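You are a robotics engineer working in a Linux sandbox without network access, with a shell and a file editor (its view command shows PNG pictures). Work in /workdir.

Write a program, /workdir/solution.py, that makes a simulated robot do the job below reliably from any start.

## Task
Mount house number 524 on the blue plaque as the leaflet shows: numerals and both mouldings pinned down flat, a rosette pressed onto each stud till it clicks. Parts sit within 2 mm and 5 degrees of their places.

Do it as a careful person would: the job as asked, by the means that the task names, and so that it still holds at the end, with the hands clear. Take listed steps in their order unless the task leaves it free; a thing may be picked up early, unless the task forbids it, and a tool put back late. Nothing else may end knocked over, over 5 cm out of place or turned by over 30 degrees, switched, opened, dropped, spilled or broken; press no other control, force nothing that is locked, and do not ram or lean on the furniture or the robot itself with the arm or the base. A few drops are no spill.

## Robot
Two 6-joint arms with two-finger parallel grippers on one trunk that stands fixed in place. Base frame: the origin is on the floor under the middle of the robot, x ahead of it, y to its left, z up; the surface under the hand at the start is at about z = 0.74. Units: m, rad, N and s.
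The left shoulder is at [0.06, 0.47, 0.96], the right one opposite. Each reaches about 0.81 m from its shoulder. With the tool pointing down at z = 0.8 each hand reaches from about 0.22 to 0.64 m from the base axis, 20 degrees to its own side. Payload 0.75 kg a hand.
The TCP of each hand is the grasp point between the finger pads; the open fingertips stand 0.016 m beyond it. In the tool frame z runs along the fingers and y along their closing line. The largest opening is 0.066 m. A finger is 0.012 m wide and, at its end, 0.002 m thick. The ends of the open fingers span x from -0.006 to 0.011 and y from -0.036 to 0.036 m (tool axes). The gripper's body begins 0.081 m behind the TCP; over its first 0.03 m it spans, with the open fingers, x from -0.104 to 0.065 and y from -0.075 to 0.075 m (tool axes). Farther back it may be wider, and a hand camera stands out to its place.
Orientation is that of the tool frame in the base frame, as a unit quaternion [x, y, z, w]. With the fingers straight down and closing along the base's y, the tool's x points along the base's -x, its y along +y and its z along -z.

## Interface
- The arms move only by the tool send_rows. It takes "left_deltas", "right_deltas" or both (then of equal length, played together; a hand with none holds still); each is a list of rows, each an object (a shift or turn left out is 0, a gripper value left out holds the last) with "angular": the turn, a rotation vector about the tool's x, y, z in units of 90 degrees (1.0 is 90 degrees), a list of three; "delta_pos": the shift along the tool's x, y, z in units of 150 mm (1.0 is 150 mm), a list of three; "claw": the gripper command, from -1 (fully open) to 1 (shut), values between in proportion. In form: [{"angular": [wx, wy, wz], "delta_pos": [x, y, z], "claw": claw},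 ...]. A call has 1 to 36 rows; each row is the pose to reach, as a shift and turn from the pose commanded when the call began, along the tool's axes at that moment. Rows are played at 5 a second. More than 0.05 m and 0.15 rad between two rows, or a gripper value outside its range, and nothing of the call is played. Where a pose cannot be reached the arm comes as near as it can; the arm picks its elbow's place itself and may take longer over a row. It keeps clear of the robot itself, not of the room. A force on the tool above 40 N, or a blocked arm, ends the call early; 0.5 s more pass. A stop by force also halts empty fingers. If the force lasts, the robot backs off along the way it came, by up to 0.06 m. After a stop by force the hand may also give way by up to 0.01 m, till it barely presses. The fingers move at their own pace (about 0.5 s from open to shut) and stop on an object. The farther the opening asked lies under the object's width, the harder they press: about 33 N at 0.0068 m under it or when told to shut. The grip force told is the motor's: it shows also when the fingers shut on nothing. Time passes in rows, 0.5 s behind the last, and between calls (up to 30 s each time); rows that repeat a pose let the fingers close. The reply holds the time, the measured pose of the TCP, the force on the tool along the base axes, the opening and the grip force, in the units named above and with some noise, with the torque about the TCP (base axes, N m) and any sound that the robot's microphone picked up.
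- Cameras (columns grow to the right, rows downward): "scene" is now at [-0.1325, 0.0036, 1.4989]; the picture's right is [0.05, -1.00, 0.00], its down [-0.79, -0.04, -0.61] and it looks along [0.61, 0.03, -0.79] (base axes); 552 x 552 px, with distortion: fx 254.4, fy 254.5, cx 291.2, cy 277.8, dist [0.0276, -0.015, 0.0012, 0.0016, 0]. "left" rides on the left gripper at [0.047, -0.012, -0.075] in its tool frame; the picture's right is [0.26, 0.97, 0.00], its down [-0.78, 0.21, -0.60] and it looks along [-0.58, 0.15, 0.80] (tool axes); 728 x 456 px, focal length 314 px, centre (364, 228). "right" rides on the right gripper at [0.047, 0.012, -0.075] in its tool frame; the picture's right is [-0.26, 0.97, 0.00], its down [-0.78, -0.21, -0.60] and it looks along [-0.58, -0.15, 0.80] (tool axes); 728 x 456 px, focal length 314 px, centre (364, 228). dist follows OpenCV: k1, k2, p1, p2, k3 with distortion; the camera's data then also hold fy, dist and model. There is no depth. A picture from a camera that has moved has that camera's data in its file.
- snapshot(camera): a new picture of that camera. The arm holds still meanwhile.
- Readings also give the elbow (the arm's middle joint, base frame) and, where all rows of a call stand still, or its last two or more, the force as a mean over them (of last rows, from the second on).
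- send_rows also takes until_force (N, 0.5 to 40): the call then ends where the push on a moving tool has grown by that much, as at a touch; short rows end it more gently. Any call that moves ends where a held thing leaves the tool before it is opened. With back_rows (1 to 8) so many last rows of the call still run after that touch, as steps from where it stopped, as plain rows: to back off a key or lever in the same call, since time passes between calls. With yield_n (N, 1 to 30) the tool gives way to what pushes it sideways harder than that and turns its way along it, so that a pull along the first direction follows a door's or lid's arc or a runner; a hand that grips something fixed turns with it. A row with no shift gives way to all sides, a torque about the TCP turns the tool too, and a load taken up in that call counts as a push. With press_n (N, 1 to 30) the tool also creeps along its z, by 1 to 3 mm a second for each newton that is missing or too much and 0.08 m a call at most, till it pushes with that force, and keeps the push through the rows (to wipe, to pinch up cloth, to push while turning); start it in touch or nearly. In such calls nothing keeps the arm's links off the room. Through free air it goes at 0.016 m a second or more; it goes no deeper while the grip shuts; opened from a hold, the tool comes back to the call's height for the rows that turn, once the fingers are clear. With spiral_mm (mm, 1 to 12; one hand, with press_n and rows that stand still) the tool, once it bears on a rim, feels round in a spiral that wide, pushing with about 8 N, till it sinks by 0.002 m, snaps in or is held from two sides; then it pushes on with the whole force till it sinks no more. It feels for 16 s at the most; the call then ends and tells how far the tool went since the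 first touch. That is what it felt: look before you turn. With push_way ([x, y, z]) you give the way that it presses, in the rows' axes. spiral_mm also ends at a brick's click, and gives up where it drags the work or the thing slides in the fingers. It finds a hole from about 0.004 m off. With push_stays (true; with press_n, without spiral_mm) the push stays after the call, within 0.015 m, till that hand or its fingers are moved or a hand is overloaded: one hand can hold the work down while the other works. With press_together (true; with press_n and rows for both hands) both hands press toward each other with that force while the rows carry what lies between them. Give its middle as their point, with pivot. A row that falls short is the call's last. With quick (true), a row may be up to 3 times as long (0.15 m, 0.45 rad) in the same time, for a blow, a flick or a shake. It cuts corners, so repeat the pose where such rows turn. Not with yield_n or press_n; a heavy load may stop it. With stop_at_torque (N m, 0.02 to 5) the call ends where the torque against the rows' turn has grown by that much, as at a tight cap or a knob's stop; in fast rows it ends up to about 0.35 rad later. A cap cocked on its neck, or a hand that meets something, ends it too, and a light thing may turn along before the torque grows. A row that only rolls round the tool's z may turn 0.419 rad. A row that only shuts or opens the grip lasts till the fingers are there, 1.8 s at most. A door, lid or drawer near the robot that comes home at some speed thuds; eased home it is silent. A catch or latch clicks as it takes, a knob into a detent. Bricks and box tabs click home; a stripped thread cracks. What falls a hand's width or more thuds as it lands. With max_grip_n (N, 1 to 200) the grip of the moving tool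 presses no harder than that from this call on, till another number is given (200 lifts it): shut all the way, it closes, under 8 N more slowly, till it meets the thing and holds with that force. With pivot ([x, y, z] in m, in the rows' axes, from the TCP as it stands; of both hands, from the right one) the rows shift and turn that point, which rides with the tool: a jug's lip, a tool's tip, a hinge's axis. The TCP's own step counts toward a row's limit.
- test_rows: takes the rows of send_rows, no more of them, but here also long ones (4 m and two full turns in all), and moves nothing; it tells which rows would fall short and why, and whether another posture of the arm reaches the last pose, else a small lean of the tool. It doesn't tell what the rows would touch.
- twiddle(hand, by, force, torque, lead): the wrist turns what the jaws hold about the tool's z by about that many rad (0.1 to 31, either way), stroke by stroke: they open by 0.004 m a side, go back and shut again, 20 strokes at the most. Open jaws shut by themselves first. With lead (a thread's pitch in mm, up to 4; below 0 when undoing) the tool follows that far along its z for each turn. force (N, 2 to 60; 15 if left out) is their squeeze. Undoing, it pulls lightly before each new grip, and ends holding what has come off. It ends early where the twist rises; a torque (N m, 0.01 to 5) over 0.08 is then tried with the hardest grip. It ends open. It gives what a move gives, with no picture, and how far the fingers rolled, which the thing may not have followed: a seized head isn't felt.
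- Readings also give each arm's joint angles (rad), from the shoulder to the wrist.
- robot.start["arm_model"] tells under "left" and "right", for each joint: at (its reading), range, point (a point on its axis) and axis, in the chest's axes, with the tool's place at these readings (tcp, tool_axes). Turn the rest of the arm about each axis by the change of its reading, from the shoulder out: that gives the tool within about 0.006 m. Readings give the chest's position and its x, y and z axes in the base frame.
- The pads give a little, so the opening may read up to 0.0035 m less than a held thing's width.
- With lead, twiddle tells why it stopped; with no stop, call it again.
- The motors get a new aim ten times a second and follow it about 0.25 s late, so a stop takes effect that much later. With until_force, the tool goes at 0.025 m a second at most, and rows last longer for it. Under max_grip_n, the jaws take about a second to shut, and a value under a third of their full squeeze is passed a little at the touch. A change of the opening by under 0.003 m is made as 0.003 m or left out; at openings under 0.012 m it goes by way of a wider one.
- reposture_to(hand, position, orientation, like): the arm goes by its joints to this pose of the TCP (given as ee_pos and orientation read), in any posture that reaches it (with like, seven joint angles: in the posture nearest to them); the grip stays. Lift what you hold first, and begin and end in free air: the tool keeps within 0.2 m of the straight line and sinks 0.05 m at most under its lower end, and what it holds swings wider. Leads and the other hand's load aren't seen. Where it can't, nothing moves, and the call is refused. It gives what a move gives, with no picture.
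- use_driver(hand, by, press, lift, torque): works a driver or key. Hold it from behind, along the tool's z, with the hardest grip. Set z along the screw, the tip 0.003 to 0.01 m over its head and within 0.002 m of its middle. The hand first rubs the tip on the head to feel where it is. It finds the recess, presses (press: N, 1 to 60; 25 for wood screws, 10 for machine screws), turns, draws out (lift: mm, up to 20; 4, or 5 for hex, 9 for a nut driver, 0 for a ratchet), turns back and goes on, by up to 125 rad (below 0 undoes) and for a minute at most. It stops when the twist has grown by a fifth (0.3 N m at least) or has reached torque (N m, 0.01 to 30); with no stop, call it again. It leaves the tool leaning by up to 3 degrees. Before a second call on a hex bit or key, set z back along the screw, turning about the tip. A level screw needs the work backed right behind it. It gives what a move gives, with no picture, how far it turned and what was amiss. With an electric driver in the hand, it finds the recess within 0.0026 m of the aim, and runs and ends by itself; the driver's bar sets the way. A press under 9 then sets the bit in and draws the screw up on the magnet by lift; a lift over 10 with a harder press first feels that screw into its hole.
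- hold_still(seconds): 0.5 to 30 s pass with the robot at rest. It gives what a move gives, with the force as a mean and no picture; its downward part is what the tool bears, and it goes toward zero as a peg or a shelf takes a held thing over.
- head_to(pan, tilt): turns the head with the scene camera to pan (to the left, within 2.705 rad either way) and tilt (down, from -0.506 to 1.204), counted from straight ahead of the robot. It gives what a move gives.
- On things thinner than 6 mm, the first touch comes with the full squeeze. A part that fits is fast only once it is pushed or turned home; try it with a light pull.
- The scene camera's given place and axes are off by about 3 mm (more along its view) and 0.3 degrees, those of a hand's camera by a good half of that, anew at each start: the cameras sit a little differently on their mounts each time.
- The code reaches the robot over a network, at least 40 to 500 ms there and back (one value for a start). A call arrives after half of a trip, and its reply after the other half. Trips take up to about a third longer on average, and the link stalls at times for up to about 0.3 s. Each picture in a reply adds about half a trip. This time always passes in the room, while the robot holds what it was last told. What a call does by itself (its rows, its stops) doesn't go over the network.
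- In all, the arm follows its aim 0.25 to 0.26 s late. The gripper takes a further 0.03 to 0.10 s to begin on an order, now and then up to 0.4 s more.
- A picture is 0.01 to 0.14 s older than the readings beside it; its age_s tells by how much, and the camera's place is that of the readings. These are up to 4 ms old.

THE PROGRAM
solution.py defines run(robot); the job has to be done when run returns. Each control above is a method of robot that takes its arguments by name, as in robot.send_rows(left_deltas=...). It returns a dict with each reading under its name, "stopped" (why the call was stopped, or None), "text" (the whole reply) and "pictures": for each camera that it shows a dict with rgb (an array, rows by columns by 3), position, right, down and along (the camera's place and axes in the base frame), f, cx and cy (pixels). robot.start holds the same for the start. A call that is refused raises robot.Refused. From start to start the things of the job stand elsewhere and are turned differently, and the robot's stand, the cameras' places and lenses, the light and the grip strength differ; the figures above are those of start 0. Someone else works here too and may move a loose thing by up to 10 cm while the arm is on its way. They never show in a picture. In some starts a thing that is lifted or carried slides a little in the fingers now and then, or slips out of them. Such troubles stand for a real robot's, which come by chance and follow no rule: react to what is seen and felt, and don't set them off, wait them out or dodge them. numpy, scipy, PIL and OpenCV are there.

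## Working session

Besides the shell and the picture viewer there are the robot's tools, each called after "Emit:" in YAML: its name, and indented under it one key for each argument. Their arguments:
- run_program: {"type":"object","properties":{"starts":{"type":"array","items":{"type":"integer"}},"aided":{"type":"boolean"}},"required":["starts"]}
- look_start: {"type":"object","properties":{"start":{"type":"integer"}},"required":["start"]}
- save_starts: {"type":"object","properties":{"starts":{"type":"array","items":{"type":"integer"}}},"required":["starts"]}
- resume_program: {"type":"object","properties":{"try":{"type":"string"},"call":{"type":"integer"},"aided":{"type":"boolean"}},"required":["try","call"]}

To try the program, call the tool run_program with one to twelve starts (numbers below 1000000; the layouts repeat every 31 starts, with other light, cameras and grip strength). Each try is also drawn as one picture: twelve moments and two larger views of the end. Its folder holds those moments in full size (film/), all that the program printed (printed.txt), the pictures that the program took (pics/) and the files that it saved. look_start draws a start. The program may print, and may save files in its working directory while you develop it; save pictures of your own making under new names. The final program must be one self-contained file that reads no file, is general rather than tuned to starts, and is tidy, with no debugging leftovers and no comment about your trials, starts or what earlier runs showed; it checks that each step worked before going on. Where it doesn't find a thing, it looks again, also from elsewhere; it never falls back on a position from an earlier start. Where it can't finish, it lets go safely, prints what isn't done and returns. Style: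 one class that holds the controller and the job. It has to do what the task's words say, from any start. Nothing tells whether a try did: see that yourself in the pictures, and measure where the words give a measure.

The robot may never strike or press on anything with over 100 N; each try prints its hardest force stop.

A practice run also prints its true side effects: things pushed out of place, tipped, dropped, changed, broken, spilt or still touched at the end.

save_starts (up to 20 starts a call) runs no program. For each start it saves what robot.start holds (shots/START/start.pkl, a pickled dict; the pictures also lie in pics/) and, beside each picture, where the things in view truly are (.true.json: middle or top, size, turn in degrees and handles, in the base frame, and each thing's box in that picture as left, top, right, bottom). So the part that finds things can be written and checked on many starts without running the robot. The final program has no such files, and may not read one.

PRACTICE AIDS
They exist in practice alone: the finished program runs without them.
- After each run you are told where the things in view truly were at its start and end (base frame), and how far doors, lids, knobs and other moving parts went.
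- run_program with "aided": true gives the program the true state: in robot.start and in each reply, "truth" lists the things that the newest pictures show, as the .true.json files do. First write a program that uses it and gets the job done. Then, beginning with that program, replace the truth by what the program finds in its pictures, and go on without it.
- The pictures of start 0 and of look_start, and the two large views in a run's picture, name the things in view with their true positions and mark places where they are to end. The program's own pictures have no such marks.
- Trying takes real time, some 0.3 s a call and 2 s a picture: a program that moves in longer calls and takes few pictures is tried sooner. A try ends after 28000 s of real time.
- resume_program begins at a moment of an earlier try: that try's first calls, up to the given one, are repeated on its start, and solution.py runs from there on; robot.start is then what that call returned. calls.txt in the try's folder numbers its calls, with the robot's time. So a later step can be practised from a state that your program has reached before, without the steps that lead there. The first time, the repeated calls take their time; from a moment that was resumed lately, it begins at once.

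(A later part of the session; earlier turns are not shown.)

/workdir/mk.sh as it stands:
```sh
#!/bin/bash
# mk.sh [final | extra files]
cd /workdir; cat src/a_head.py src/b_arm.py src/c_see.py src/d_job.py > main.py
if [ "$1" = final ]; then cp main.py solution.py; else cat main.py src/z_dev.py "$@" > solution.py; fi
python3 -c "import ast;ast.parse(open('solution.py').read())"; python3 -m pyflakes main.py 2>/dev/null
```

Emit:
run_program:
  starts: [82,83,84,85,86,87,88,89,90,91,92,93]

```text
start 82: the program ran to its end; ended at 646 s after 354 calls; force stops 0; side effects: none; picture: runs/045_start82/film.png
truly, at the start (base frame, m): blue house plaque middle [0.446, -0.101, 0.752], turned 174.0 degrees; numeral five middle [0.615, 0.22, 0.755], turned -77.0 degrees; numeral two middle [0.499, 0.231, 0.755], turned -77.0 degrees; numeral four middle [0.581, 0.372, 0.755], turned -77.0 degrees; gold moulding middle [0.579, -0.308, 0.755], turned 5.0 degrees; gold moulding middle [0.584, -0.363, 0.755], turned 5.0 degrees; gold rosette middle [0.504, -0.445, 0.75], turned 95.0 degrees; gold rosette middle [0.562, -0.44, 0.75], turned 95.0 degrees; gold rosette middle [0.619, -0.435, 0.75], turned 95.0 degrees; gold rosette middle [0.677, -0.43, 0.75], turned 95.0 degrees; trim tray middle [0.585, -0.378, 0.747], turned -85.0 degrees; orange t-shirt middle [0.497, -0.64, 0.775], its own corners (two of the hem, then the upper outer ends) [[0.416, -0.635, 0.742], [0.492, -0.617, 0.741], [0.513, -0.738, 0.741], [0.436, -0.567, 0.743]], the middle of its top edge [0.589, -0.693, 0.742], 17% lying open; numeral three middle [0.481, 0.313, 0.755], turned -77.0 degrees; numeral tray middle [0.544, 0.284, 0.747], turned -77.0 degrees; numeral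 seven middle [0.598, 0.296, 0.755], turned -77.0 degrees
truly, at the end (base frame, m): blue house plaque middle [0.36, -0.06, 0.752], turned 122.0 degrees; numeral five middle [0.407, -0.113, 0.76], turned 122.0 degrees; numeral two middle [0.37, -0.053, 0.76], turned 122.0 degrees; numeral four middle [0.333, 0.006, 0.76], turned 122.0 degrees; gold moulding middle [0.414, -0.027, 0.76], turned 122.0 degrees; gold moulding middle [0.327, -0.08, 0.76], turned 122.0 degrees; gold rosette middle [0.405, -0.197, 0.765], turned 136.0 degrees; gold rosette middle [0.483, -0.148, 0.765], turned 135.0 degrees; gold rosette middle [0.257, 0.041, 0.765], turned 136.0 degrees; gold rosette middle [0.335, 0.09, 0.765], turned 165.0 degrees; orange t-shirt middle [0.497, -0.64, 0.775], its own corners (two of the hem, then the upper outer ends) [[0.416, -0.635, 0.742], [0.492, -0.617, 0.741], [0.513, -0.738, 0.741], [0.436, -0.567, 0.743]], the middle of its top edge [0.589, -0.693, 0.742], 17% lying open; numeral three middle [0.481, 0.313, 0.755], turned -78.0 degrees; trim tray middle [0.585, -0.378, 0.747], turned -85.0 degrees; numeral tray middle [0.544, 0.284, 0.747], turned -78.0 degrees; numeral seven middle [0.597, 0.296, 0.755], turned -78.0 degrees
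numeral 5: mounted
numeral 2: mounted
numeral 4: mounted
lower moulding: mounted
upper moulding: mounted
lower right rosette: mounted
upper right rosette: mounted
lower left rosette: mounted
upper left rosette: mounted
House number 524 is mounted.

start 83: the program ran to its end; ended at 734 s after 368 calls; force stops 0; side effects: none; picture: runs/045_start83/film.png
truly, at the start (base frame, m): blue house plaque middle [0.551, -0.019, 0.752], turned -93.0 degrees; numeral five middle [0.564, 0.229, 0.755], turned -90.0 degrees; numeral two middle [0.453, 0.264, 0.755], turned -90.0 degrees; numeral four middle [0.563, 0.385, 0.755], turned -90.0 degrees; gold moulding middle [0.547, -0.325, 0.755], turned 10.0 degrees; gold moulding middle [0.557, -0.379, 0.755], turned 10.0 degrees; gold rosette middle [0.541, -0.458, 0.75], turned 100.0 degrees; gold rosette middle [0.598, -0.448, 0.75], turned 100.0 degrees; gold rosette middle [0.655, -0.438, 0.75], turned 100.0 degrees; trim tray middle [0.559, -0.394, 0.747], turned -80.0 degrees
truly, at the end (base frame, m): blue house plaque middle [0.339, -0.089, 0.752], turned -91.0 degrees; numeral five middle [0.329, -0.018, 0.76], turned -91.0 degrees; numeral two middle [0.328, -0.088, 0.76], turned -91.0 degrees; numeral four middle [0.326, -0.158, 0.76], turned -91.0 degrees; gold moulding middle [0.379, -0.089, 0.76], turned 89.0 degrees; gold moulding middle [0.277, -0.087, 0.76], turned 89.0 degrees; gold rosette middle [0.278, -0.228, 0.765], turned 109.0 degrees; gold rosette middle [0.37, -0.23, 0.765], turned 138.0 degrees; gold rosette middle [0.284, 0.052, 0.765], turned 137.0 degrees; gold rosette middle [0.376, 0.05, 0.765], turned 168.0 degrees; orange t-shirt middle [0.497, -0.64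, 0.775], its own corners (two of the hem, then the upper outer ends) [[0.416, -0.635, 0.742], [0.492, -0.617, 0.741], [0.513, -0.738, 0.741], [0.436, -0.567, 0.743]], the middle of its top edge [0.589, -0.693, 0.742], 17% lying open; numeral three middle [0.453, 0.348, 0.755], turned -90.0 degrees; trim tray middle [0.561, -0.394, 0.747], turned -80.0 degrees; numeral tray middle [0.508, 0.306, 0.747], turned -90.0 degrees; numeral seven middle [0.563, 0.307, 0.755], turned -90.0 degrees
numeral 5: mounted
numeral 2: mounted
numeral 4: mounted
upper moulding: mounted
lower moulding: mounted
upper left rosette: mounted
lower left rosette: mounted
upper right rosette: mounted
lower right rosette: mounted
House number 524 is mounted.

start 84: the program ran to its end; ended at 826 s after 426 calls; force stops 0; side effects: hn moulding1 is still touched; picture: runs/045_start84/film.png
truly, at the start (base frame, m): blue house plaque middle [0.477, 0.018, 0.752], turned -158.0 degrees; numeral five middle [0.585, 0.253, 0.755], turned -97.0 degrees; numeral two middle [0.48, 0.302, 0.755], turned -97.0 degrees; numeral four middle [0.604, 0.408, 0.755], turned -97.0 degrees; gold moulding middle [0.585, -0.305, 0.755], turned 1.0 degrees; gold moulding middle [0.586, -0.36, 0.755], turned 1.0 degrees; gold rosette middle [0.501, -0.436, 0.75], turned 91.0 degrees; gold rosette middle [0.559, -0.435, 0.75], turned 91.0 degrees; gold rosette middle [0.617, -0.434, 0.75], turned 91.0 degrees; gold rosette middle [0.675, -0.433, 0.75], turned 91.0 degrees; trim tray middle [0.587, -0.375, 0.747], turned -89.0 degrees
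truly, at the end (base frame, m): blue house plaque middle [0.403, -0.085, 0.752], turned -143.0 degrees; numeral five middle [0.452, -0.033, 0.76], turned -143.0 degrees; numeral two middle [0.396, -0.075, 0.76], turned -143.0 degrees; numeral four middle [0.34, -0.118, 0.76], turned -143.0 degrees; gold moulding middle [0.365, -0.035, 0.76], turned 37.0 degrees; gold moulding middle [0.586, -0.359, 0.788], turned 1.0 degrees; gold rosette middle [0.617, -0.434, 0.75], turned 91.0 degrees; gold rosette middle [0.675, -0.433, 0.75], turned 91.0 degrees; trim tray middle [0.587, -0.375, 0.747], turned -89.0 degrees; numeral three middle [0.49, 0.385, 0.755], turned -97.0 degrees; orange t-shirt middle [0.497, -0.64, 0.775], its own corners (two of the hem, then the upper outer ends) [[0.417, -0.635, 0.742], [0.492, -0.617, 0.741], [0.514, -0.738, 0.741], [0.437, -0.567, 0.743]], the middle of its top edge [0.589, -0.692, 0.742], 17% lying open; numeral tray middle [0.54, 0.337, 0.747], turned -97.0 degrees; numeral seven middle [0.594, 0.33, 0.755], turned -97.0 degrees; house number leaflet middle [0.806, -0.02, 0.873], turned -91.0 degrees
numeral 5: mounted
numeral 2: mounted
numeral 4: mounted
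lower moulding: mounted
upper moulding: stopped in row 8 (right hand): the held thing left the tool; the commanded pose is now the measured one; trying again
upper moulding: the part did not find its place; trying again
upper moulding: the part did not find its place; trying again
upper moulding: out of reach; trying again
upper moulding: out of reach; trying again
upper moulding: out of reach; trying again
upper moulding: out of reach; trying again
upper moulding: out of reach; trying again
upper moulding: out of reach; trying again
upper moulding: out of reach; trying again
upper moulding: out of reach; trying again
upper moulding: out of reach; trying again
Stopped: the upper moulding could not be mounted
The left hand could not be cleared: out of reach
The right hand could not be cleared: out of reach
Not done: upper moulding, upper left rosette, upper right rosette, lower left rosette, lower right rosette

start 85: the program ran to its end; ended at 710 s after 354 calls; force stops 0; side effects: none; picture: runs/045_start85/film.png
truly, at the start (base frame, m): blue house plaque middle [0.486, -0.064, 0.752], turned 177.0 degrees; numeral five middle [0.554, 0.254, 0.755], turned -105.0 degrees; numeral two middle [0.457, 0.318, 0.755], turned -105.0 degrees; gold moulding middle [0.559, -0.311, 0.755], turned 9.0 degrees; gold moulding middle [0.568, -0.366, 0.755], turned 9.0 degrees; gold rosette middle [0.493, -0.453, 0.75], turned 99.0 degrees; gold rosette middle [0.55, -0.444, 0.75], turned 99.0 degrees; gold rosette middle [0.607, -0.436, 0.75], turned 99.0 degrees; gold rosette middle [0.665, -0.427, 0.75], turned 99.0 degrees; trim tray middle [0.57, -0.381, 0.747], turned -81.0 degrees; orange t-shirt middle [0.497, -0.64, 0.775], its own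 corners (two of the hem, then the upper outer ends) [[0.416, -0.635, 0.742], [0.492, -0.617, 0.741], [0.513, -0.738, 0.741], [0.436, -0.567, 0.743]], the middle of its top edge [0.589, -0.693, 0.742], 17% lying open; numeral tray middle [0.522, 0.344, 0.747], turned -105.0 degrees
truly, at the end (base frame, m): blue house plaque middle [0.345, -0.072, 0.752], turned 115.0 degrees; numeral five middle [0.385, -0.13, 0.76], turned 115.0 degrees; numeral two middle [0.356, -0.066, 0.76], turned 115.0 degrees; numeral four middle [0.326, -0.003, 0.76], turned 115.0 degrees; gold moulding middle [0.402, -0.045, 0.76], turned 115.0 degrees; gold moulding middle [0.31, -0.088, 0.76], turned 115.0 degrees; gold rosette middle [0.373, -0.213, 0.765], turned 161.0 degrees; gold rosette middle [0.456, -0.174, 0.765], turned 161.0 degrees; gold rosette middle [0.255, 0.041, 0.765], turned -169.0 degrees; gold rosette middle [0.338, 0.08, 0.765], turned 162.0 degrees; orange t-shirt middle [0.497, -0.64, 0.775], its own corners (two of the hem, then the upper outer ends) [[0.416, -0.635, 0.742], [0.492, -0.617, 0.741], [0.513, -0.738, 0.741], [0.436, -0.567, 0.743]], the middle of its top edge [0.589, -0.693, 0.742], 17% lying open; numeral three middle [0.48, 0.399, 0.755], turned -105.0 degrees; trim tray middle [0.57, -0.381, 0.747], turned -81.0 degrees; numeral tray middle [0.522, 0.344, 0.747], turned -105.0 degrees; numeral seven middle [0.575, 0.329, 0.755], turned -105.0 degrees
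numeral 5: mounted
numeral 2: mounted
numeral 4: mounted
lower moulding: mounted
upper moulding: mounted
lower right rosette: mounted
upper right rosette: mounted
lower left rosette: mounted
upper left rosette: mounted
House number 524 is mounted.

start 86: the program ran to its end; ended at 736 s after 370 calls; force stops 0; side effects: none; picture: runs/045_start86/film.png
truly, at the start (base frame, m): blue house plaque middle [0.568, 0.031, 0.752], turned -92.0 degrees; numeral five middle [0.615, 0.308, 0.755], turned -80.0 degrees; numeral two middle [0.5, 0.324, 0.755], turned -80.0 degrees; numeral four middle [0.588, 0.461, 0.755], turned -80.0 degrees; gold moulding middle [0.606, -0.281, 0.755], turned -10.0 degrees; gold moulding middle [0.596, -0.335, 0.755], turned -10.0 degrees; gold rosette middle [0.497, -0.393, 0.75], turned 80.0 degrees; gold rosette middle [0.554, -0.404, 0.75], turned 80.0 degrees; gold rosette middle [0.611, -0.414, 0.75], turned 80.0 degrees; gold rosette middle [0.668, -0.425, 0.75], turned 80.0 degrees; trim tray middle [0.593, -0.35, 0.747], turned -100.0 degrees; orange t-shirt middle [0.497, -0.59, 0.775], its own corners (two of the hem, then the upper outer ends) [[0.416, -0.585, 0.742], [0.492, -0.567, 0.741], [0.513, -0.688, 0.741], [0.436, -0.517, 0.743]], the middle of its top edge [0.589, -0.643, 0.742], 17% lying open
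truly, at the end (base frame, m): blue house plaque middle [0.369, -0.091, 0.752], turned -84.0 degrees; numeral five middle [0.349, -0.023, 0.76], turned -84.0 degrees; numeral two middle [0.357, -0.092, 0.76], turned -84.0 degrees; numeral four middle [0.366, -0.162, 0.76], turned -84.0 degrees; gold moulding middle [0.408, -0.087, 0.76], turned 96.0 degrees; gold moulding middle [0.307, -0.098, 0.76], turned 96.0 degrees; gold rosette middle [0.327, -0.237, 0.765], turned 3.0 degrees; gold rosette middle [0.419, -0.227, 0.765], turned 131.0 degrees; gold rosette middle [0.296, 0.041, 0.765], turned 125.0 degrees; gold rosette middle [0.388, 0.051, 0.765], turned 146.0 degrees; orange t-shirt middle [0.497, -0.59, 0.775], its own corners (two of the hem, then the upper outer ends) [[0.416, -0.585, 0.742], [0.492, -0.567, 0.741], [0.513, -0.688, 0.741], [0.436, -0.517, 0.743]], the middle of its top edge [0.589, -0.643, 0.742], 17% lying open; numeral three middle [0.486, 0.407, 0.755], turned -80.0 degrees; numeral tray middle [0.547, 0.375, 0.747], turned -80.0 degrees; numeral seven middle [0.601, 0.385, 0.755], turned -80.0 degrees; trim tray middle [0.594, -0.35, 0.747], turned -101.0 degrees
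numeral 5: mounted
numeral 2: mounted
numeral 4: mounted
upper moulding: mounted
lower moulding: mounted
upper left rosette: mounted
lower left rosette: mounted
upper right rosette: stopped in row 7 (right hand): the held thing left the tool; the commanded pose is now the measured one; trying again
upper right rosette: mounted
lower right rosette: mounted
House number 524 is mounted.

start 87: the program ran to its end; ended at 737 s after 416 calls; force stops 0; side effects: none; picture: runs/045_start87/film.png
truly, at the start (base frame, m): blue house plaque middle [0.46, 0.041, 0.752], turned 150.0 degrees; numeral five middle [0.597, 0.272, 0.755], turned -87.0 degrees; numeral two middle [0.485, 0.302, 0.755], turned -87.0 degrees; numeral four middle [0.588, 0.428, 0.755], turned -87.0 degrees; gold moulding middle [0.562, -0.311, 0.755], turned -4.0 degrees; gold moulding middle [0.558, -0.366, 0.755], turned -4.0 degrees; gold rosette middle [0.466, -0.434, 0.75], turned 86.0 degrees; gold rosette middle [0.524, -0.439, 0.75], turned 86.0 degrees; gold rosette middle [0.582, -0.443, 0.75], turned 86.0 degrees; gold rosette middle [0.64, -0.447, 0.75], turned 86.0 degrees; trim tray middle [0.557, -0.381, 0.747], turned -94.0 degrees; orange t-shirt middle [0.497, -0.64, 0.775], its own corners (two of the hem, then the upper outer ends) [[0.416, -0.635, 0.742], [0.492, -0.617, 0.741], [0.513, -0.738, 0.741], [0.436, -0.567, 0.743]], the middle of its top edge [0.589, -0.693, 0.742], 17% lying open
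truly, at the end (base frame, m): blue house plaque middle [0.418, -0.129, 0.752], turned 178.0 degrees; numeral five middle [0.488, -0.12, 0.76], turned 178.0 degrees; numeral two middle [0.418, -0.117, 0.76], turned 178.0 degrees; numeral four middle [0.348, -0.115, 0.76], turned 178.0 degrees; gold moulding middle [0.42, -0.066, 0.76], turned -2.0 degrees; gold moulding middle [0.416, -0.168, 0.76], turned -2.0 degrees; gold rosette middle [0.277, -0.158, 0.765], turned 152.0 degrees; gold rosette middle [0.28, -0.066, 0.765], turned 123.0 degrees; gold rosette middle [0.557, -0.168, 0.765], turned 57.0 degrees; gold rosette middle [0.56, -0.077, 0.765], turned 123.0 degrees; orange t-shirt middle [0.497, -0.64, 0.775], its own corners (two of the hem, then the upper outer ends) [[0.416, -0.635, 0.742], [0.492, -0.617, 0.741], [0.513, -0.738, 0.741], [0.436, -0.567, 0.743]], the middle of its top edge [0.589, -0.693, 0.742], 17% lying open; numeral three middle [0.481, 0.385, 0.755], turned -86.0 degrees; trim tray middle [0.557, -0.381, 0.747], turned -94.0 degrees; numeral tray middle [0.538, 0.346, 0.747], turned -86.0 degrees; numeral seven middle [0.593, 0.35, 0.755], turned -86.0 degrees
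numeral 5: mounted
numeral 2: mounted
numeral 4: mounted
lower moulding: mounted
upper moulding: mounted
lower left rosette: mounted
upper left rosette: not seated; trying again
upper left rosette: out of reach; trying again
upper left rosette: out of reach; trying again
upper left rosette: mounted
lower right rosette: mounted
upper right rosette: mounted
House number 524 is mounted.

start 88: the program ran to its end; ended at 1028 s after 534 calls; force stops 0; side effects: none; picture: runs/045_start88/film.png
truly, at the start (base frame, m): blue house plaque middle [0.493, 0.089, 0.752], turned -161.0 degrees; numeral five middle [0.641, 0.354, 0.755], turned -66.0 degrees; numeral two middle [0.525, 0.342, 0.755], turned -66.0 degrees; numeral four middle [0.576, 0.497, 0.755], turned -66.0 degrees; gold moulding middle [0.619, -0.17, 0.755], turned 6.0 degrees; gold moulding middle [0.625, -0.224, 0.755], turned 6.0 degrees; gold rosette middle [0.546, -0.308, 0.75], turned 96.0 degrees; gold rosette middle [0.604, -0.302, 0.75], turned 96.0 degrees; gold rosette middle [0.661, -0.296, 0.75], turned 96.0 degrees; gold rosette middle [0.719, -0.29, 0.75], turned 96.0 degrees; trim tray middle [0.627, -0.239, 0.747], turned -84.0 degrees; numeral three middle [0.491, 0.418, 0.755], turned -66.0 degrees; orange t-shirt middle [0.547, -0.49, 0.775], its own corners (two of the hem, then the upper outer ends) [[0.466, -0.485, 0.742], [0.542, -0.467, 0.741], [0.563, -0.588, 0.741], [0.486, -0.417, 0.743]], the middle of its top edge [0.639, -0.543, 0.742], 17% lying open; numeral tray middle [0.558, 0.403, 0.747], turned -66.0 degrees
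truly, at the end (base frame, m): blue house plaque middle [0.408, -0.099, 0.752], turned -146.0 degrees; numeral five middle [0.46, -0.05, 0.76], turned -146.0 degrees; numeral two middle [0.402, -0.089, 0.76], turned -146.0 degrees; numeral four middle [0.344, -0.128, 0.76], turned -146.0 degrees; gold moulding middle [0.373, -0.047, 0.76], turned 34.0 degrees; gold moulding middle [0.43, -0.132, 0.76], turned 34.0 degrees; gold rosette middle [0.311, -0.206, 0.765], turned 109.0 degrees; gold rosette middle [0.26, -0.129, 0.765], turned -101.0 degrees; gold rosette middle [0.543, -0.049, 0.765], turned 139.0 degrees; gold rosette middle [0.492, 0.027, 0.767], turned 138.0 degrees; numeral three middle [0.491, 0.418, 0.755], turned -66.0 degrees; orange t-shirt middle [0.547, -0.49, 0.775], its own corners (two of the hem, then the upper outer ends) [[0.466, -0.485, 0.742], [0.542, -0.467, 0.741], [0.563, -0.588, 0.741], [0.486, -0.417, 0.743]], the middle of its top edge [0.639, -0.543, 0.742], 17% lying open; numeral tray middle [0.559, 0.403, 0.747], turned -66.0 degrees; numeral seven middle [0.609, 0.425, 0.755], turned -66.0 degrees; trim tray middle [0.625, -0.239, 0.747], turned -84.0 degrees
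numeral 5: mounted
numeral 2: mounted
numeral 4: mounted
lower moulding: the part did not find its place; trying again
lower moulding: the part did not find its place; trying again
lower moulding: mounted
upper moulding: mounted
lower left rosette: mounted
upper left rosette: mounted
lower right rosette: mounted
upper right rosette: mounted
House number 524 is mounted.

start 89: the program ran to its end; ended at 720 s after 387 calls; force stops 0; side effects: none; picture: runs/045_start89/film.png
truly, at the start (base frame, m): blue house plaque middle [0.493, 0.054, 0.752], turned 19.0 degrees; numeral five middle [0.592, 0.322, 0.755], turned -111.0 degrees; numeral two middle [0.502, 0.396, 0.755], turned -111.0 degrees; numeral four middle [0.648, 0.468, 0.755], turned -111.0 degrees; gold moulding middle [0.599, -0.28, 0.755], turned 2.0 degrees; gold moulding middle [0.601, -0.335, 0.755], turned 2.0 degrees; gold rosette middle [0.517, -0.414, 0.75], turned 92.0 degrees; gold rosette middle [0.575, -0.411, 0.75], turned 92.0 degrees; gold rosette middle [0.633, -0.409, 0.75], turned 92.0 degrees; gold rosette middle [0.691, -0.407, 0.75], turned 92.0 degrees; trim tray middle [0.602, -0.35, 0.747], turned -88.0 degrees
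truly, at the end (base frame, m): blue house plaque middle [0.4, -0.107, 0.752], turned 39.0 degrees; numeral five middle [0.353, -0.161, 0.76], turned 39.0 degrees; numeral two middle [0.407, -0.116, 0.76], turned 39.0 degrees; numeral four middle [0.462, -0.072, 0.76], turned 39.0 degrees; gold moulding middle [0.375, -0.076, 0.76], turned 39.0 degrees; gold moulding middle [0.44, -0.156, 0.76], turned 39.0 degrees; gold rosette middle [0.327, -0.24, 0.765], turned -40.0 degrees; gold rosette middle [0.545, -0.064, 0.765], turned 109.0 degrees; gold rosette middle [0.27, -0.168, 0.765], turned -116.0 degrees; gold rosette middle [0.487, 0.007, 0.765], turned 132.0 degrees; orange t-shirt middle [0.547, -0.59, 0.775], its own corners (two of the hem, then the upper outer ends) [[0.467, -0.585, 0.742], [0.542, -0.567, 0.741], [0.564, -0.688, 0.741], [0.487, -0.517, 0.743]], the middle of its top edge [0.639, -0.642, 0.742], 17% lying open; numeral three middle [0.532, 0.474, 0.755], turned -111.0 degrees; numeral tray middle [0.568, 0.415, 0.747], turned -111.0 degrees; numeral seven middle [0.62, 0.395, 0.755], turned -111.0 degrees; trim tray middle [0.601, -0.351, 0.747], turned -88.0 degrees
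numeral 5: mounted
numeral 2: mounted
numeral 4: mounted
upper moulding: mounted
lower moulding: mounted
upper right rosette: mounted
lower right rosette: mounted
upper left rosette: mounted
lower left rosette: mounted
House number 524 is mounted.

start 90: the program ran to its end; ended at 847 s after 398 calls; force stops 0; side effects: none; picture: runs/045_start90/film.png
truly, at the start (base frame, m): blue house plaque middle [0.502, -0.047, 0.752], turned 179.0 degrees; numeral five middle [0.579, 0.245, 0.755], turned -88.0 degrees; numeral two middle [0.468, 0.276, 0.755], turned -88.0 degrees; numeral four middle [0.574, 0.4, 0.755], turned -88.0 degrees; gold moulding middle [0.574, -0.311, 0.755], turned 2.0 degrees; gold moulding middle [0.576, -0.366, 0.755], turned 2.0 degrees; gold rosette middle [0.492, -0.445, 0.75], turned 92.0 degrees; gold rosette middle [0.55, -0.442, 0.75], turned 92.0 degrees; gold rosette middle [0.608, -0.44, 0.75], turned 92.0 degrees; gold rosette middle [0.666, -0.438, 0.75], turned 92.0 degrees; trim tray middle [0.576, -0.381, 0.747], turned -88.0 degrees; orange t-shirt middle [0.497, -0.64, 0.775], its own corners (two of the hem, then the upper outer ends) [[0.416, -0.635, 0.742], [0.492, -0.617, 0.741], [0.513, -0.738, 0.741], [0.436, -0.567, 0.743]], the middle of its top edge [0.589, -0.693, 0.742], 17% lying open; numeral tray middle [0.522, 0.32, 0.747], turned -88.0 degrees; numeral three middle [0.465, 0.36, 0.755], turned -88.0 degrees; numeral seven middle [0.577, 0.323, 0.755], turned -88.0 degrees
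truly, at the end (base frame, m): blue house plaque middle [0.408, -0.143, 0.752], turned 173.0 degrees; numeral five middle [0.479, -0.14, 0.76], turned 173.0 degrees; numeral two middle [0.409, -0.131, 0.76], turned 173.0 degrees; numeral four middle [0.34, -0.122, 0.76], turned 173.0 degrees; gold moulding middle [0.416, -0.081, 0.76], turned -7.0 degrees; gold moulding middle [0.403, -0.182, 0.76], turned -7.0 degrees; gold rosette middle [0.265, -0.159, 0.765], turned 153.0 degrees; gold rosette middle [0.543, -0.195, 0.765], turned 124.0 degrees; gold rosette middle [0.277, -0.068, 0.765], turned 154.0 degrees; gold rosette middle [0.554, -0.104, 0.765], turned 92.0 degrees; orange t-shirt middle [0.497, -0.64, 0.775], its own corners (two of the hem, then the upper outer ends) [[0.416, -0.635, 0.742], [0.492, -0.617, 0.741], [0.513, -0.738, 0.741], [0.436, -0.567, 0.743]], the middle of its top edge [0.589, -0.693, 0.742], 17% lying open; numeral three middle [0.465, 0.36, 0.755], turned -88.0 degrees; trim tray middle [0.576, -0.381, 0.747], turned -88.0 degrees; numeral tray middle [0.522, 0.32, 0.747], turned -88.0 degrees; numeral seven middle [0.577, 0.323, 0.755], turned -88.0 degrees
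numeral 5: mounted
numeral 2: mounted
numeral 4: mounted
lower moulding: mounted
upper moulding: mounted
lower left rosette: the part is no longer where it was; trying again
lower left rosette: mounted
upper left rosette: mounted
lower right rosette: mounted
upper right rosette: mounted
House number 524 is mounted.

start 91: the program ran to its end; ended at 722 s after 385 calls; force stops 0; side effects: none; picture: runs/045_start91/film.png
truly, at the start (base frame, m): blue house plaque middle [0.467, -0.07, 0.752], turned -32.0 degrees; numeral five middle [0.538, 0.203, 0.755], turned -114.0 degrees; numeral two middle [0.452, 0.281, 0.755], turned -114.0 degrees; numeral four middle [0.601, 0.346, 0.755], turned -114.0 degrees; gold moulding middle [0.597, -0.366, 0.755], turned -6.0 degrees; gold moulding middle [0.591, -0.42, 0.755], turned -6.0 degrees; gold rosette middle [0.497, -0.486, 0.75], turned 84.0 degrees; gold rosette middle [0.555, -0.492, 0.75], turned 84.0 degrees; gold rosette middle [0.613, -0.498, 0.75], turned 84.0 degrees; gold rosette middle [0.67, -0.504, 0.75], turned 84.0 degrees; numeral tray middle [0.519, 0.297, 0.747], turned -114.0 degrees; numeral seven middle [0.569, 0.275, 0.755], turned -114.0 degrees; trim tray middle [0.59, -0.435, 0.747], turned -96.0 degrees; numeral three middle [0.486, 0.357, 0.755], turned -114.0 degrees
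truly, at the end (base frame, m): blue house plaque middle [0.417, -0.091, 0.752], turned -60.0 degrees; numeral five middle [0.372, -0.036, 0.76], turned -60.0 degrees; numeral two middle [0.407, -0.097, 0.76], turned -60.0 degrees; numeral four middle [0.441, -0.158, 0.76], turned -60.0 degrees; gold moulding middle [0.451, -0.072, 0.76], turned 120.0 degrees; gold moulding middle [0.363, -0.122, 0.76], turned 120.0 degrees; gold rosette middle [0.436, -0.242, 0.765], turned 31.0 degrees; gold rosette middle [0.298, 0.002, 0.765], turned 152.0 degrees; gold rosette middle [0.516, -0.196, 0.765], turned 130.0 degrees; gold rosette middle [0.378, 0.047, 0.765], turned 144.0 degrees; orange t-shirt middle [0.497, -0.69, 0.775], its own corners (two of the hem, then the upper outer ends) [[0.416, -0.685, 0.742], [0.492, -0.667, 0.741], [0.513, -0.788, 0.741], [0.436, -0.617, 0.743]], the middle of its top edge [0.589, -0.743, 0.742], 17% lying open; numeral three middle [0.486, 0.357, 0.755], turned -114.0 degrees; trim tray middle [0.588, -0.436, 0.747], turned -96.0 degrees; numeral tray middle [0.52, 0.297, 0.747], turned -114.0 degrees; numeral seven middle [0.57, 0.274, 0.755], turned -114.0 degrees
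numeral 5: mounted
numeral 2: mounted
numeral 4: mounted
upper moulding: mounted
lower moulding: stopped in row 8 (right hand): the held thing left the tool; the commanded pose is now the measured one; trying again
lower moulding: mounted
upper left rosette: mounted
upper right rosette: mounted
lower left rosette: mounted
lower right rosette: mounted
House number 524 is mounted.

start 92: the program ran to its end; ended at 755 s after 383 calls; force stops 0; side effects: none; picture: runs/045_start92/film.png
truly, at the start (base frame, m): blue house plaque middle [0.486, -0.039, 0.752], turned 24.0 degrees; numeral five middle [0.666, 0.248, 0.755], turned -88.0 degrees; numeral two middle [0.554, 0.279, 0.755], turned -88.0 degrees; numeral four middle [0.659, 0.403, 0.755], turned -88.0 degrees; gold moulding middle [0.607, -0.317, 0.755], turned 10.0 degrees; gold moulding middle [0.616, -0.372, 0.755], turned 10.0 degrees; gold rosette middle [0.543, -0.46, 0.75], turned 100.0 degrees; gold rosette middle [0.6, -0.45, 0.75], turned 100.0 degrees; gold rosette middle [0.657, -0.441, 0.75], turned 100.0 degrees; gold rosette middle [0.714, -0.431, 0.75], turned 100.0 degrees; trim tray middle [0.618, -0.386, 0.747], turned -80.0 degrees; orange t-shirt middle [0.547, -0.64, 0.775], its own corners (two of the hem, then the upper outer ends) [[0.466, -0.635, 0.742], [0.542, -0.617, 0.741], [0.563, -0.738, 0.741], [0.486, -0.567, 0.743]], the middle of its top edge [0.639, -0.693, 0.742], 17% lying open
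truly, at the end (base frame, m): blue house plaque middle [0.399, -0.067, 0.752], turned -61.0 degrees; numeral five middle [0.354, -0.011, 0.76], turned -60.0 degrees; numeral two middle [0.388, -0.073, 0.76], turned -61.0 degrees; numeral four middle [0.422, -0.133, 0.76], turned -61.0 degrees; gold moulding middle [0.433, -0.047, 0.76], turned 119.0 degrees; gold moulding middle [0.344, -0.097, 0.76], turned 119.0 degrees; gold rosette middle [0.497, -0.172, 0.765], turned 167.0 degrees; gold rosette middle [0.28, 0.027, 0.765], turned -134.0 degrees; gold rosette middle [0.417, -0.217, 0.765], turned -133.0 degrees; gold rosette middle [0.36, 0.072, 0.765], turned 168.0 degrees; orange t-shirt middle [0.547, -0.64, 0.775], its own corners (two of the hem, then the upper outer ends) [[0.466, -0.635, 0.742], [0.542, -0.617, 0.741], [0.563, -0.738, 0.741], [0.486, -0.567, 0.743]], the middle of its top edge [0.639, -0.693, 0.742], 17% lying open; numeral three middle [0.551, 0.363, 0.755], turned -88.0 degrees; trim tray middle [0.617, -0.388, 0.747], turned -80.0 degrees; numeral tray middle [0.608, 0.323, 0.747], turned -88.0 degrees; numeral seven middle [0.663, 0.326, 0.755], turned -88.0 degrees
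numeral 5: mounted
numeral 2: mounted
numeral 4: mounted
upper moulding: mounted
lower moulding: mounted
upper left rosette: mounted
lower left rosette: mounted
upper right rosette: mounted
lower right rosette: mounted
House number 524 is mounted.

start 93: the program ran to its end; ended at 736 s after 415 calls; force stops 0; side effects: none; picture: runs/045_start93/film.png
truly, at the start (base frame, m): blue house plaque middle [0.549, 0.036, 0.752], turned 90.0 degrees; numeral five middle [0.551, 0.316, 0.755], turned -99.0 degrees; numeral two middle [0.448, 0.369, 0.755], turned -99.0 degrees; numeral four middle [0.575, 0.47, 0.755], turned -99.0 degrees; gold moulding middle [0.567, -0.276, 0.755], turned 9.0 degrees; gold moulding middle [0.575, -0.331, 0.755], turned 9.0 degrees; gold rosette middle [0.5, -0.418, 0.75], turned 99.0 degrees; gold rosette middle [0.558, -0.409, 0.75], turned 99.0 degrees; gold rosette middle [0.615, -0.4, 0.75], turned 99.0 degrees; gold rosette middle [0.673, -0.392, 0.75], turned 99.0 degrees; trim tray middle [0.578, -0.345, 0.747], turned -81.0 degrees; orange t-shirt middle [0.497, -0.59, 0.775], its own corners (two of the hem, then the upper outer ends) [[0.416, -0.585, 0.742], [0.492, -0.567, 0.741], [0.513, -0.688, 0.741], [0.436, -0.517, 0.743]], the middle of its top edge [0.589, -0.643, 0.742], 17% lying open
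truly, at the end (base frame, m): blue house plaque middle [0.314, -0.068, 0.752], turned 89.0 degrees; numeral five middle [0.325, -0.137, 0.76], turned 89.0 degrees; numeral two middle [0.326, -0.067, 0.76], turned 89.0 degrees; numeral four middle [0.327, 0.003, 0.76], turned 89.0 degrees; gold moulding middle [0.377, -0.068, 0.76], turned 89.0 degrees; gold moulding middle [0.276, -0.067, 0.76], turned 89.0 degrees; gold rosette middle [0.278, -0.207, 0.765], turned 76.0 degrees; gold rosette middle [0.37, -0.208, 0.765], turned 136.0 degrees; gold rosette middle [0.282, 0.073, 0.765], turned 168.0 degrees; gold rosette middle [0.374, 0.072, 0.765], turned 158.0 degrees; orange t-shirt middle [0.497, -0.59, 0.775], its own corners (two of the hem, then the upper outer ends) [[0.416, -0.585, 0.742], [0.492, -0.567, 0.741], [0.513, -0.688, 0.741], [0.436, -0.517, 0.743]], the middle of its top edge [0.589, -0.643, 0.742], 17% lying open; numeral three middle [0.461, 0.451, 0.755], turned -99.0 degrees; numeral tray middle [0.509, 0.401, 0.747], turned -99.0 degrees; numeral seven middle [0.563, 0.393, 0.755], turned -99.0 degrees; trim tray middle [0.578, -0.345, 0.747], turned -81.0 degrees
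numeral 5: mounted
numeral 2: mounted
numeral 4: stopped in row 9 (left hand): the held thing left the tool; the commanded pose is now the measured one; trying again
numeral 4: stopped in row 9 (left hand): the held thing left the tool; the commanded pose is now the measured one; trying again
numeral 4: mounted
lower moulding: mounted
upper moulding: mounted
lower right rosette: mounted
upper right rosette: mounted
lower left rosette: mounted
upper left rosette: mounted
House number 524 is mounted.
```

```bash
cd /workdir
./mk.sh; head -5 runs/045_start84/calls.txt | cut -c1-200; tail -5 runs/045_start84/calls.txt | cut -c1-200
```

```text
1 0.9 s reposture_to
2 6.3 s send_rows
3 7.2 s reposture_to
4 11.0 s send_rows
5 11.3 s snapshot
422 818.8 s send_rows
423 820.1 s send_rows
424 822.5 s send_rows
425 823.6 s send_rows
426 825.8 s send_rows
```

Emit:
run_program:
  starts: [84,87,88]

```text
start 84: the program ran to its end; ended at 796 s after 416 calls; force stops 0; side effects: none; picture: runs/046_start84/film.png
truly, at the start (base frame, m): blue house plaque middle [0.477, 0.018, 0.752], turned -158.0 degrees; numeral five middle [0.585, 0.253, 0.755], turned -97.0 degrees; numeral two middle [0.48, 0.302, 0.755], turned -97.0 degrees; numeral four middle [0.604, 0.408, 0.755], turned -97.0 degrees; gold moulding middle [0.585, -0.305, 0.755], turned 1.0 degrees; gold moulding middle [0.586, -0.36, 0.755], turned 1.0 degrees; gold rosette middle [0.501, -0.436, 0.75], turned 91.0 degrees; gold rosette middle [0.559, -0.435, 0.75], turned 91.0 degrees; gold rosette middle [0.617, -0.434, 0.75], turned 91.0 degrees; gold rosette middle [0.675, -0.433, 0.75], turned 91.0 degrees; trim tray middle [0.587, -0.375, 0.747], turned -89.0 degrees
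truly, at the end (base frame, m): blue house plaque middle [0.34, -0.078, 0.752], turned -101.0 degrees; numeral five middle [0.342, -0.008, 0.76], turned -101.0 degrees; numeral two middle [0.329, -0.076, 0.76], turned -101.0 degrees; numeral four middle [0.316, -0.145, 0.76], turned -101.0 degrees; gold moulding middle [0.279, -0.067, 0.76], turned 80.0 degrees; gold moulding middle [0.379, -0.085, 0.76], turned 79.0 degrees; gold rosette middle [0.349, -0.222, 0.765], turned 59.0 degrees; gold rosette middle [0.258, -0.205, 0.765], turned -4.0 degrees; gold rosette middle [0.309, 0.07, 0.765], turned 75.0 degrees; gold rosette middle [0.4, 0.053, 0.765], turned 170.0 degrees; orange t-shirt middle [0.497, -0.64, 0.775], its own corners (two of the hem, then the upper outer ends) [[0.417, -0.635, 0.742], [0.492, -0.617, 0.741], [0.514, -0.738, 0.741], [0.437, -0.567, 0.743]], the middle of its top edge [0.589, -0.692, 0.742], 17% lying open; numeral three middle [0.49, 0.385, 0.755], turned -97.0 degrees; numeral tray middle [0.54, 0.337, 0.747], turned -97.0 degrees; trim tray middle [0.587, -0.375, 0.747], turned -89.0 degrees; numeral seven middle [0.594, 0.33, 0.755], turned -97.0 degrees
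House number 524 is mounted.

start 87: the program ran to its end; ended at 654 s after 356 calls; force stops 0; side effects: none; picture: runs/046_start87/film.png
truly, at the start (base frame, m): blue house plaque middle [0.46, 0.041, 0.752], turned 150.0 degrees; numeral five middle [0.597, 0.272, 0.755], turned -87.0 degrees; numeral two middle [0.485, 0.302, 0.755], turned -87.0 degrees; numeral four middle [0.588, 0.428, 0.755], turned -87.0 degrees; gold moulding middle [0.562, -0.311, 0.755], turned -4.0 degrees; gold moulding middle [0.558, -0.366, 0.755], turned -4.0 degrees; gold rosette middle [0.466, -0.434, 0.75], turned 86.0 degrees; gold rosette middle [0.524, -0.439, 0.75], turned 86.0 degrees; gold rosette middle [0.582, -0.443, 0.75], turned 86.0 degrees; gold rosette middle [0.64, -0.447, 0.75], turned 86.0 degrees; trim tray middle [0.557, -0.381, 0.747], turned -94.0 degrees; orange t-shirt middle [0.497, -0.64, 0.775], its own corners (two of the hem, then the upper outer ends) [[0.416, -0.635, 0.742], [0.492, -0.617, 0.741], [0.513, -0.738, 0.741], [0.436, -0.567, 0.743]], the middle of its top edge [0.589, -0.693, 0.742], 17% lying open
truly, at the end (base frame, m): blue house plaque middle [0.408, -0.12, 0.752], turned 170.0 degrees; numeral five middle [0.479, -0.121, 0.76], turned 170.0 degrees; numeral two middle [0.41, -0.108, 0.76], turned 170.0 degrees; numeral four middle [0.341, -0.097, 0.76], turned 170.0 degrees; gold moulding middle [0.418, -0.058, 0.76], turned -10.0 degrees; gold moulding middle [0.402, -0.159, 0.76], turned -10.0 degrees; gold rosette middle [0.264, -0.13, 0.765], turned 145.0 degrees; gold rosette middle [0.28, -0.04, 0.765], turned 115.0 degrees; gold rosette middle [0.54, -0.177, 0.765], turned 106.0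 degrees; gold rosette middle [0.556, -0.087, 0.765], turned 135.0 degrees; orange t-shirt middle [0.497, -0.64, 0.775], its own corners (two of the hem, then the upper outer ends) [[0.416, -0.635, 0.742], [0.492, -0.617, 0.741], [0.513, -0.738, 0.741], [0.436, -0.567, 0.743]], the middle of its top edge [0.589, -0.693, 0.742], 17% lying open; numeral three middle [0.481, 0.385, 0.755], turned -87.0 degrees; trim tray middle [0.557, -0.381, 0.747], turned -94.0 degrees; numeral tray middle [0.538, 0.347, 0.747], turned -87.0 degrees; numeral seven middle [0.593, 0.35, 0.755], turned -87.0 degrees
House number 524 is mounted.

start 88: the program ran to its end; ended at 594 s after 309 calls; force stops 0; side effects: none; picture: runs/046_start88/film.png
truly, at the start (base frame, m): blue house plaque middle [0.493, 0.089, 0.752], turned -161.0 degrees; numeral five middle [0.641, 0.354, 0.755], turned -66.0 degrees; numeral two middle [0.525, 0.342, 0.755], turned -66.0 degrees; numeral four middle [0.576, 0.497, 0.755], turned -66.0 degrees; gold moulding middle [0.619, -0.17, 0.755], turned 6.0 degrees; gold moulding middle [0.625, -0.224, 0.755], turned 6.0 degrees; gold rosette middle [0.546, -0.308, 0.75], turned 96.0 degrees; gold rosette middle [0.604, -0.302, 0.75], turned 96.0 degrees; gold rosette middle [0.661, -0.296, 0.75], turned 96.0 degrees; gold rosette middle [0.719, -0.29, 0.75], turned 96.0 degrees; trim tray middle [0.627, -0.239, 0.747], turned -84.0 degrees; numeral three middle [0.491, 0.418, 0.755], turned -66.0 degrees; orange t-shirt middle [0.547, -0.49, 0.775], its own corners (two of the hem, then the upper outer ends) [[0.466, -0.485, 0.742], [0.542, -0.467, 0.741], [0.563, -0.588, 0.741], [0.486, -0.417, 0.743]], the middle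 of its top edge [0.639, -0.543, 0.742], 17% lying open; numeral tray middle [0.558, 0.403, 0.747], turned -66.0 degrees
truly, at the end (base frame, m): blue house plaque middle [0.407, -0.097, 0.752], turned -146.0 degrees; numeral five middle [0.458, -0.048, 0.76], turned -146.0 degrees; numeral two middle [0.4, -0.087, 0.76], turned -146.0 degrees; numeral four middle [0.342, -0.127, 0.76], turned -146.0 degrees; gold moulding middle [0.372, -0.045, 0.76], turned 34.0 degrees; gold moulding middle [0.429, -0.13, 0.76], turned 34.0 degrees; gold rosette middle [0.31, -0.204, 0.765], turned 139.0 degrees; gold rosette middle [0.258, -0.128, 0.765], turned -101.0 degrees; gold rosette middle [0.542, -0.047, 0.765], turned 139.0 degrees; gold rosette middle [0.49, 0.029, 0.765], turned 139.0 degrees; numeral three middle [0.491, 0.418, 0.755], turned -66.0 degrees; orange t-shirt middle [0.547, -0.49, 0.775], its own corners (two of the hem, then the upper outer ends) [[0.466, -0.485, 0.742], [0.542, -0.467, 0.741], [0.563, -0.588, 0.741], [0.486, -0.417, 0.743]], the middle of its top edge [0.639, -0.543, 0.742], 17% lying open; numeral tray middle [0.558, 0.403, 0.747], turned -66.0 degrees; numeral seven middle [0.608, 0.426, 0.755], turned -66.0 degrees; trim tray middle [0.626, -0.24, 0.747], turned -84.0 degrees
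House number 524 is mounted.
```

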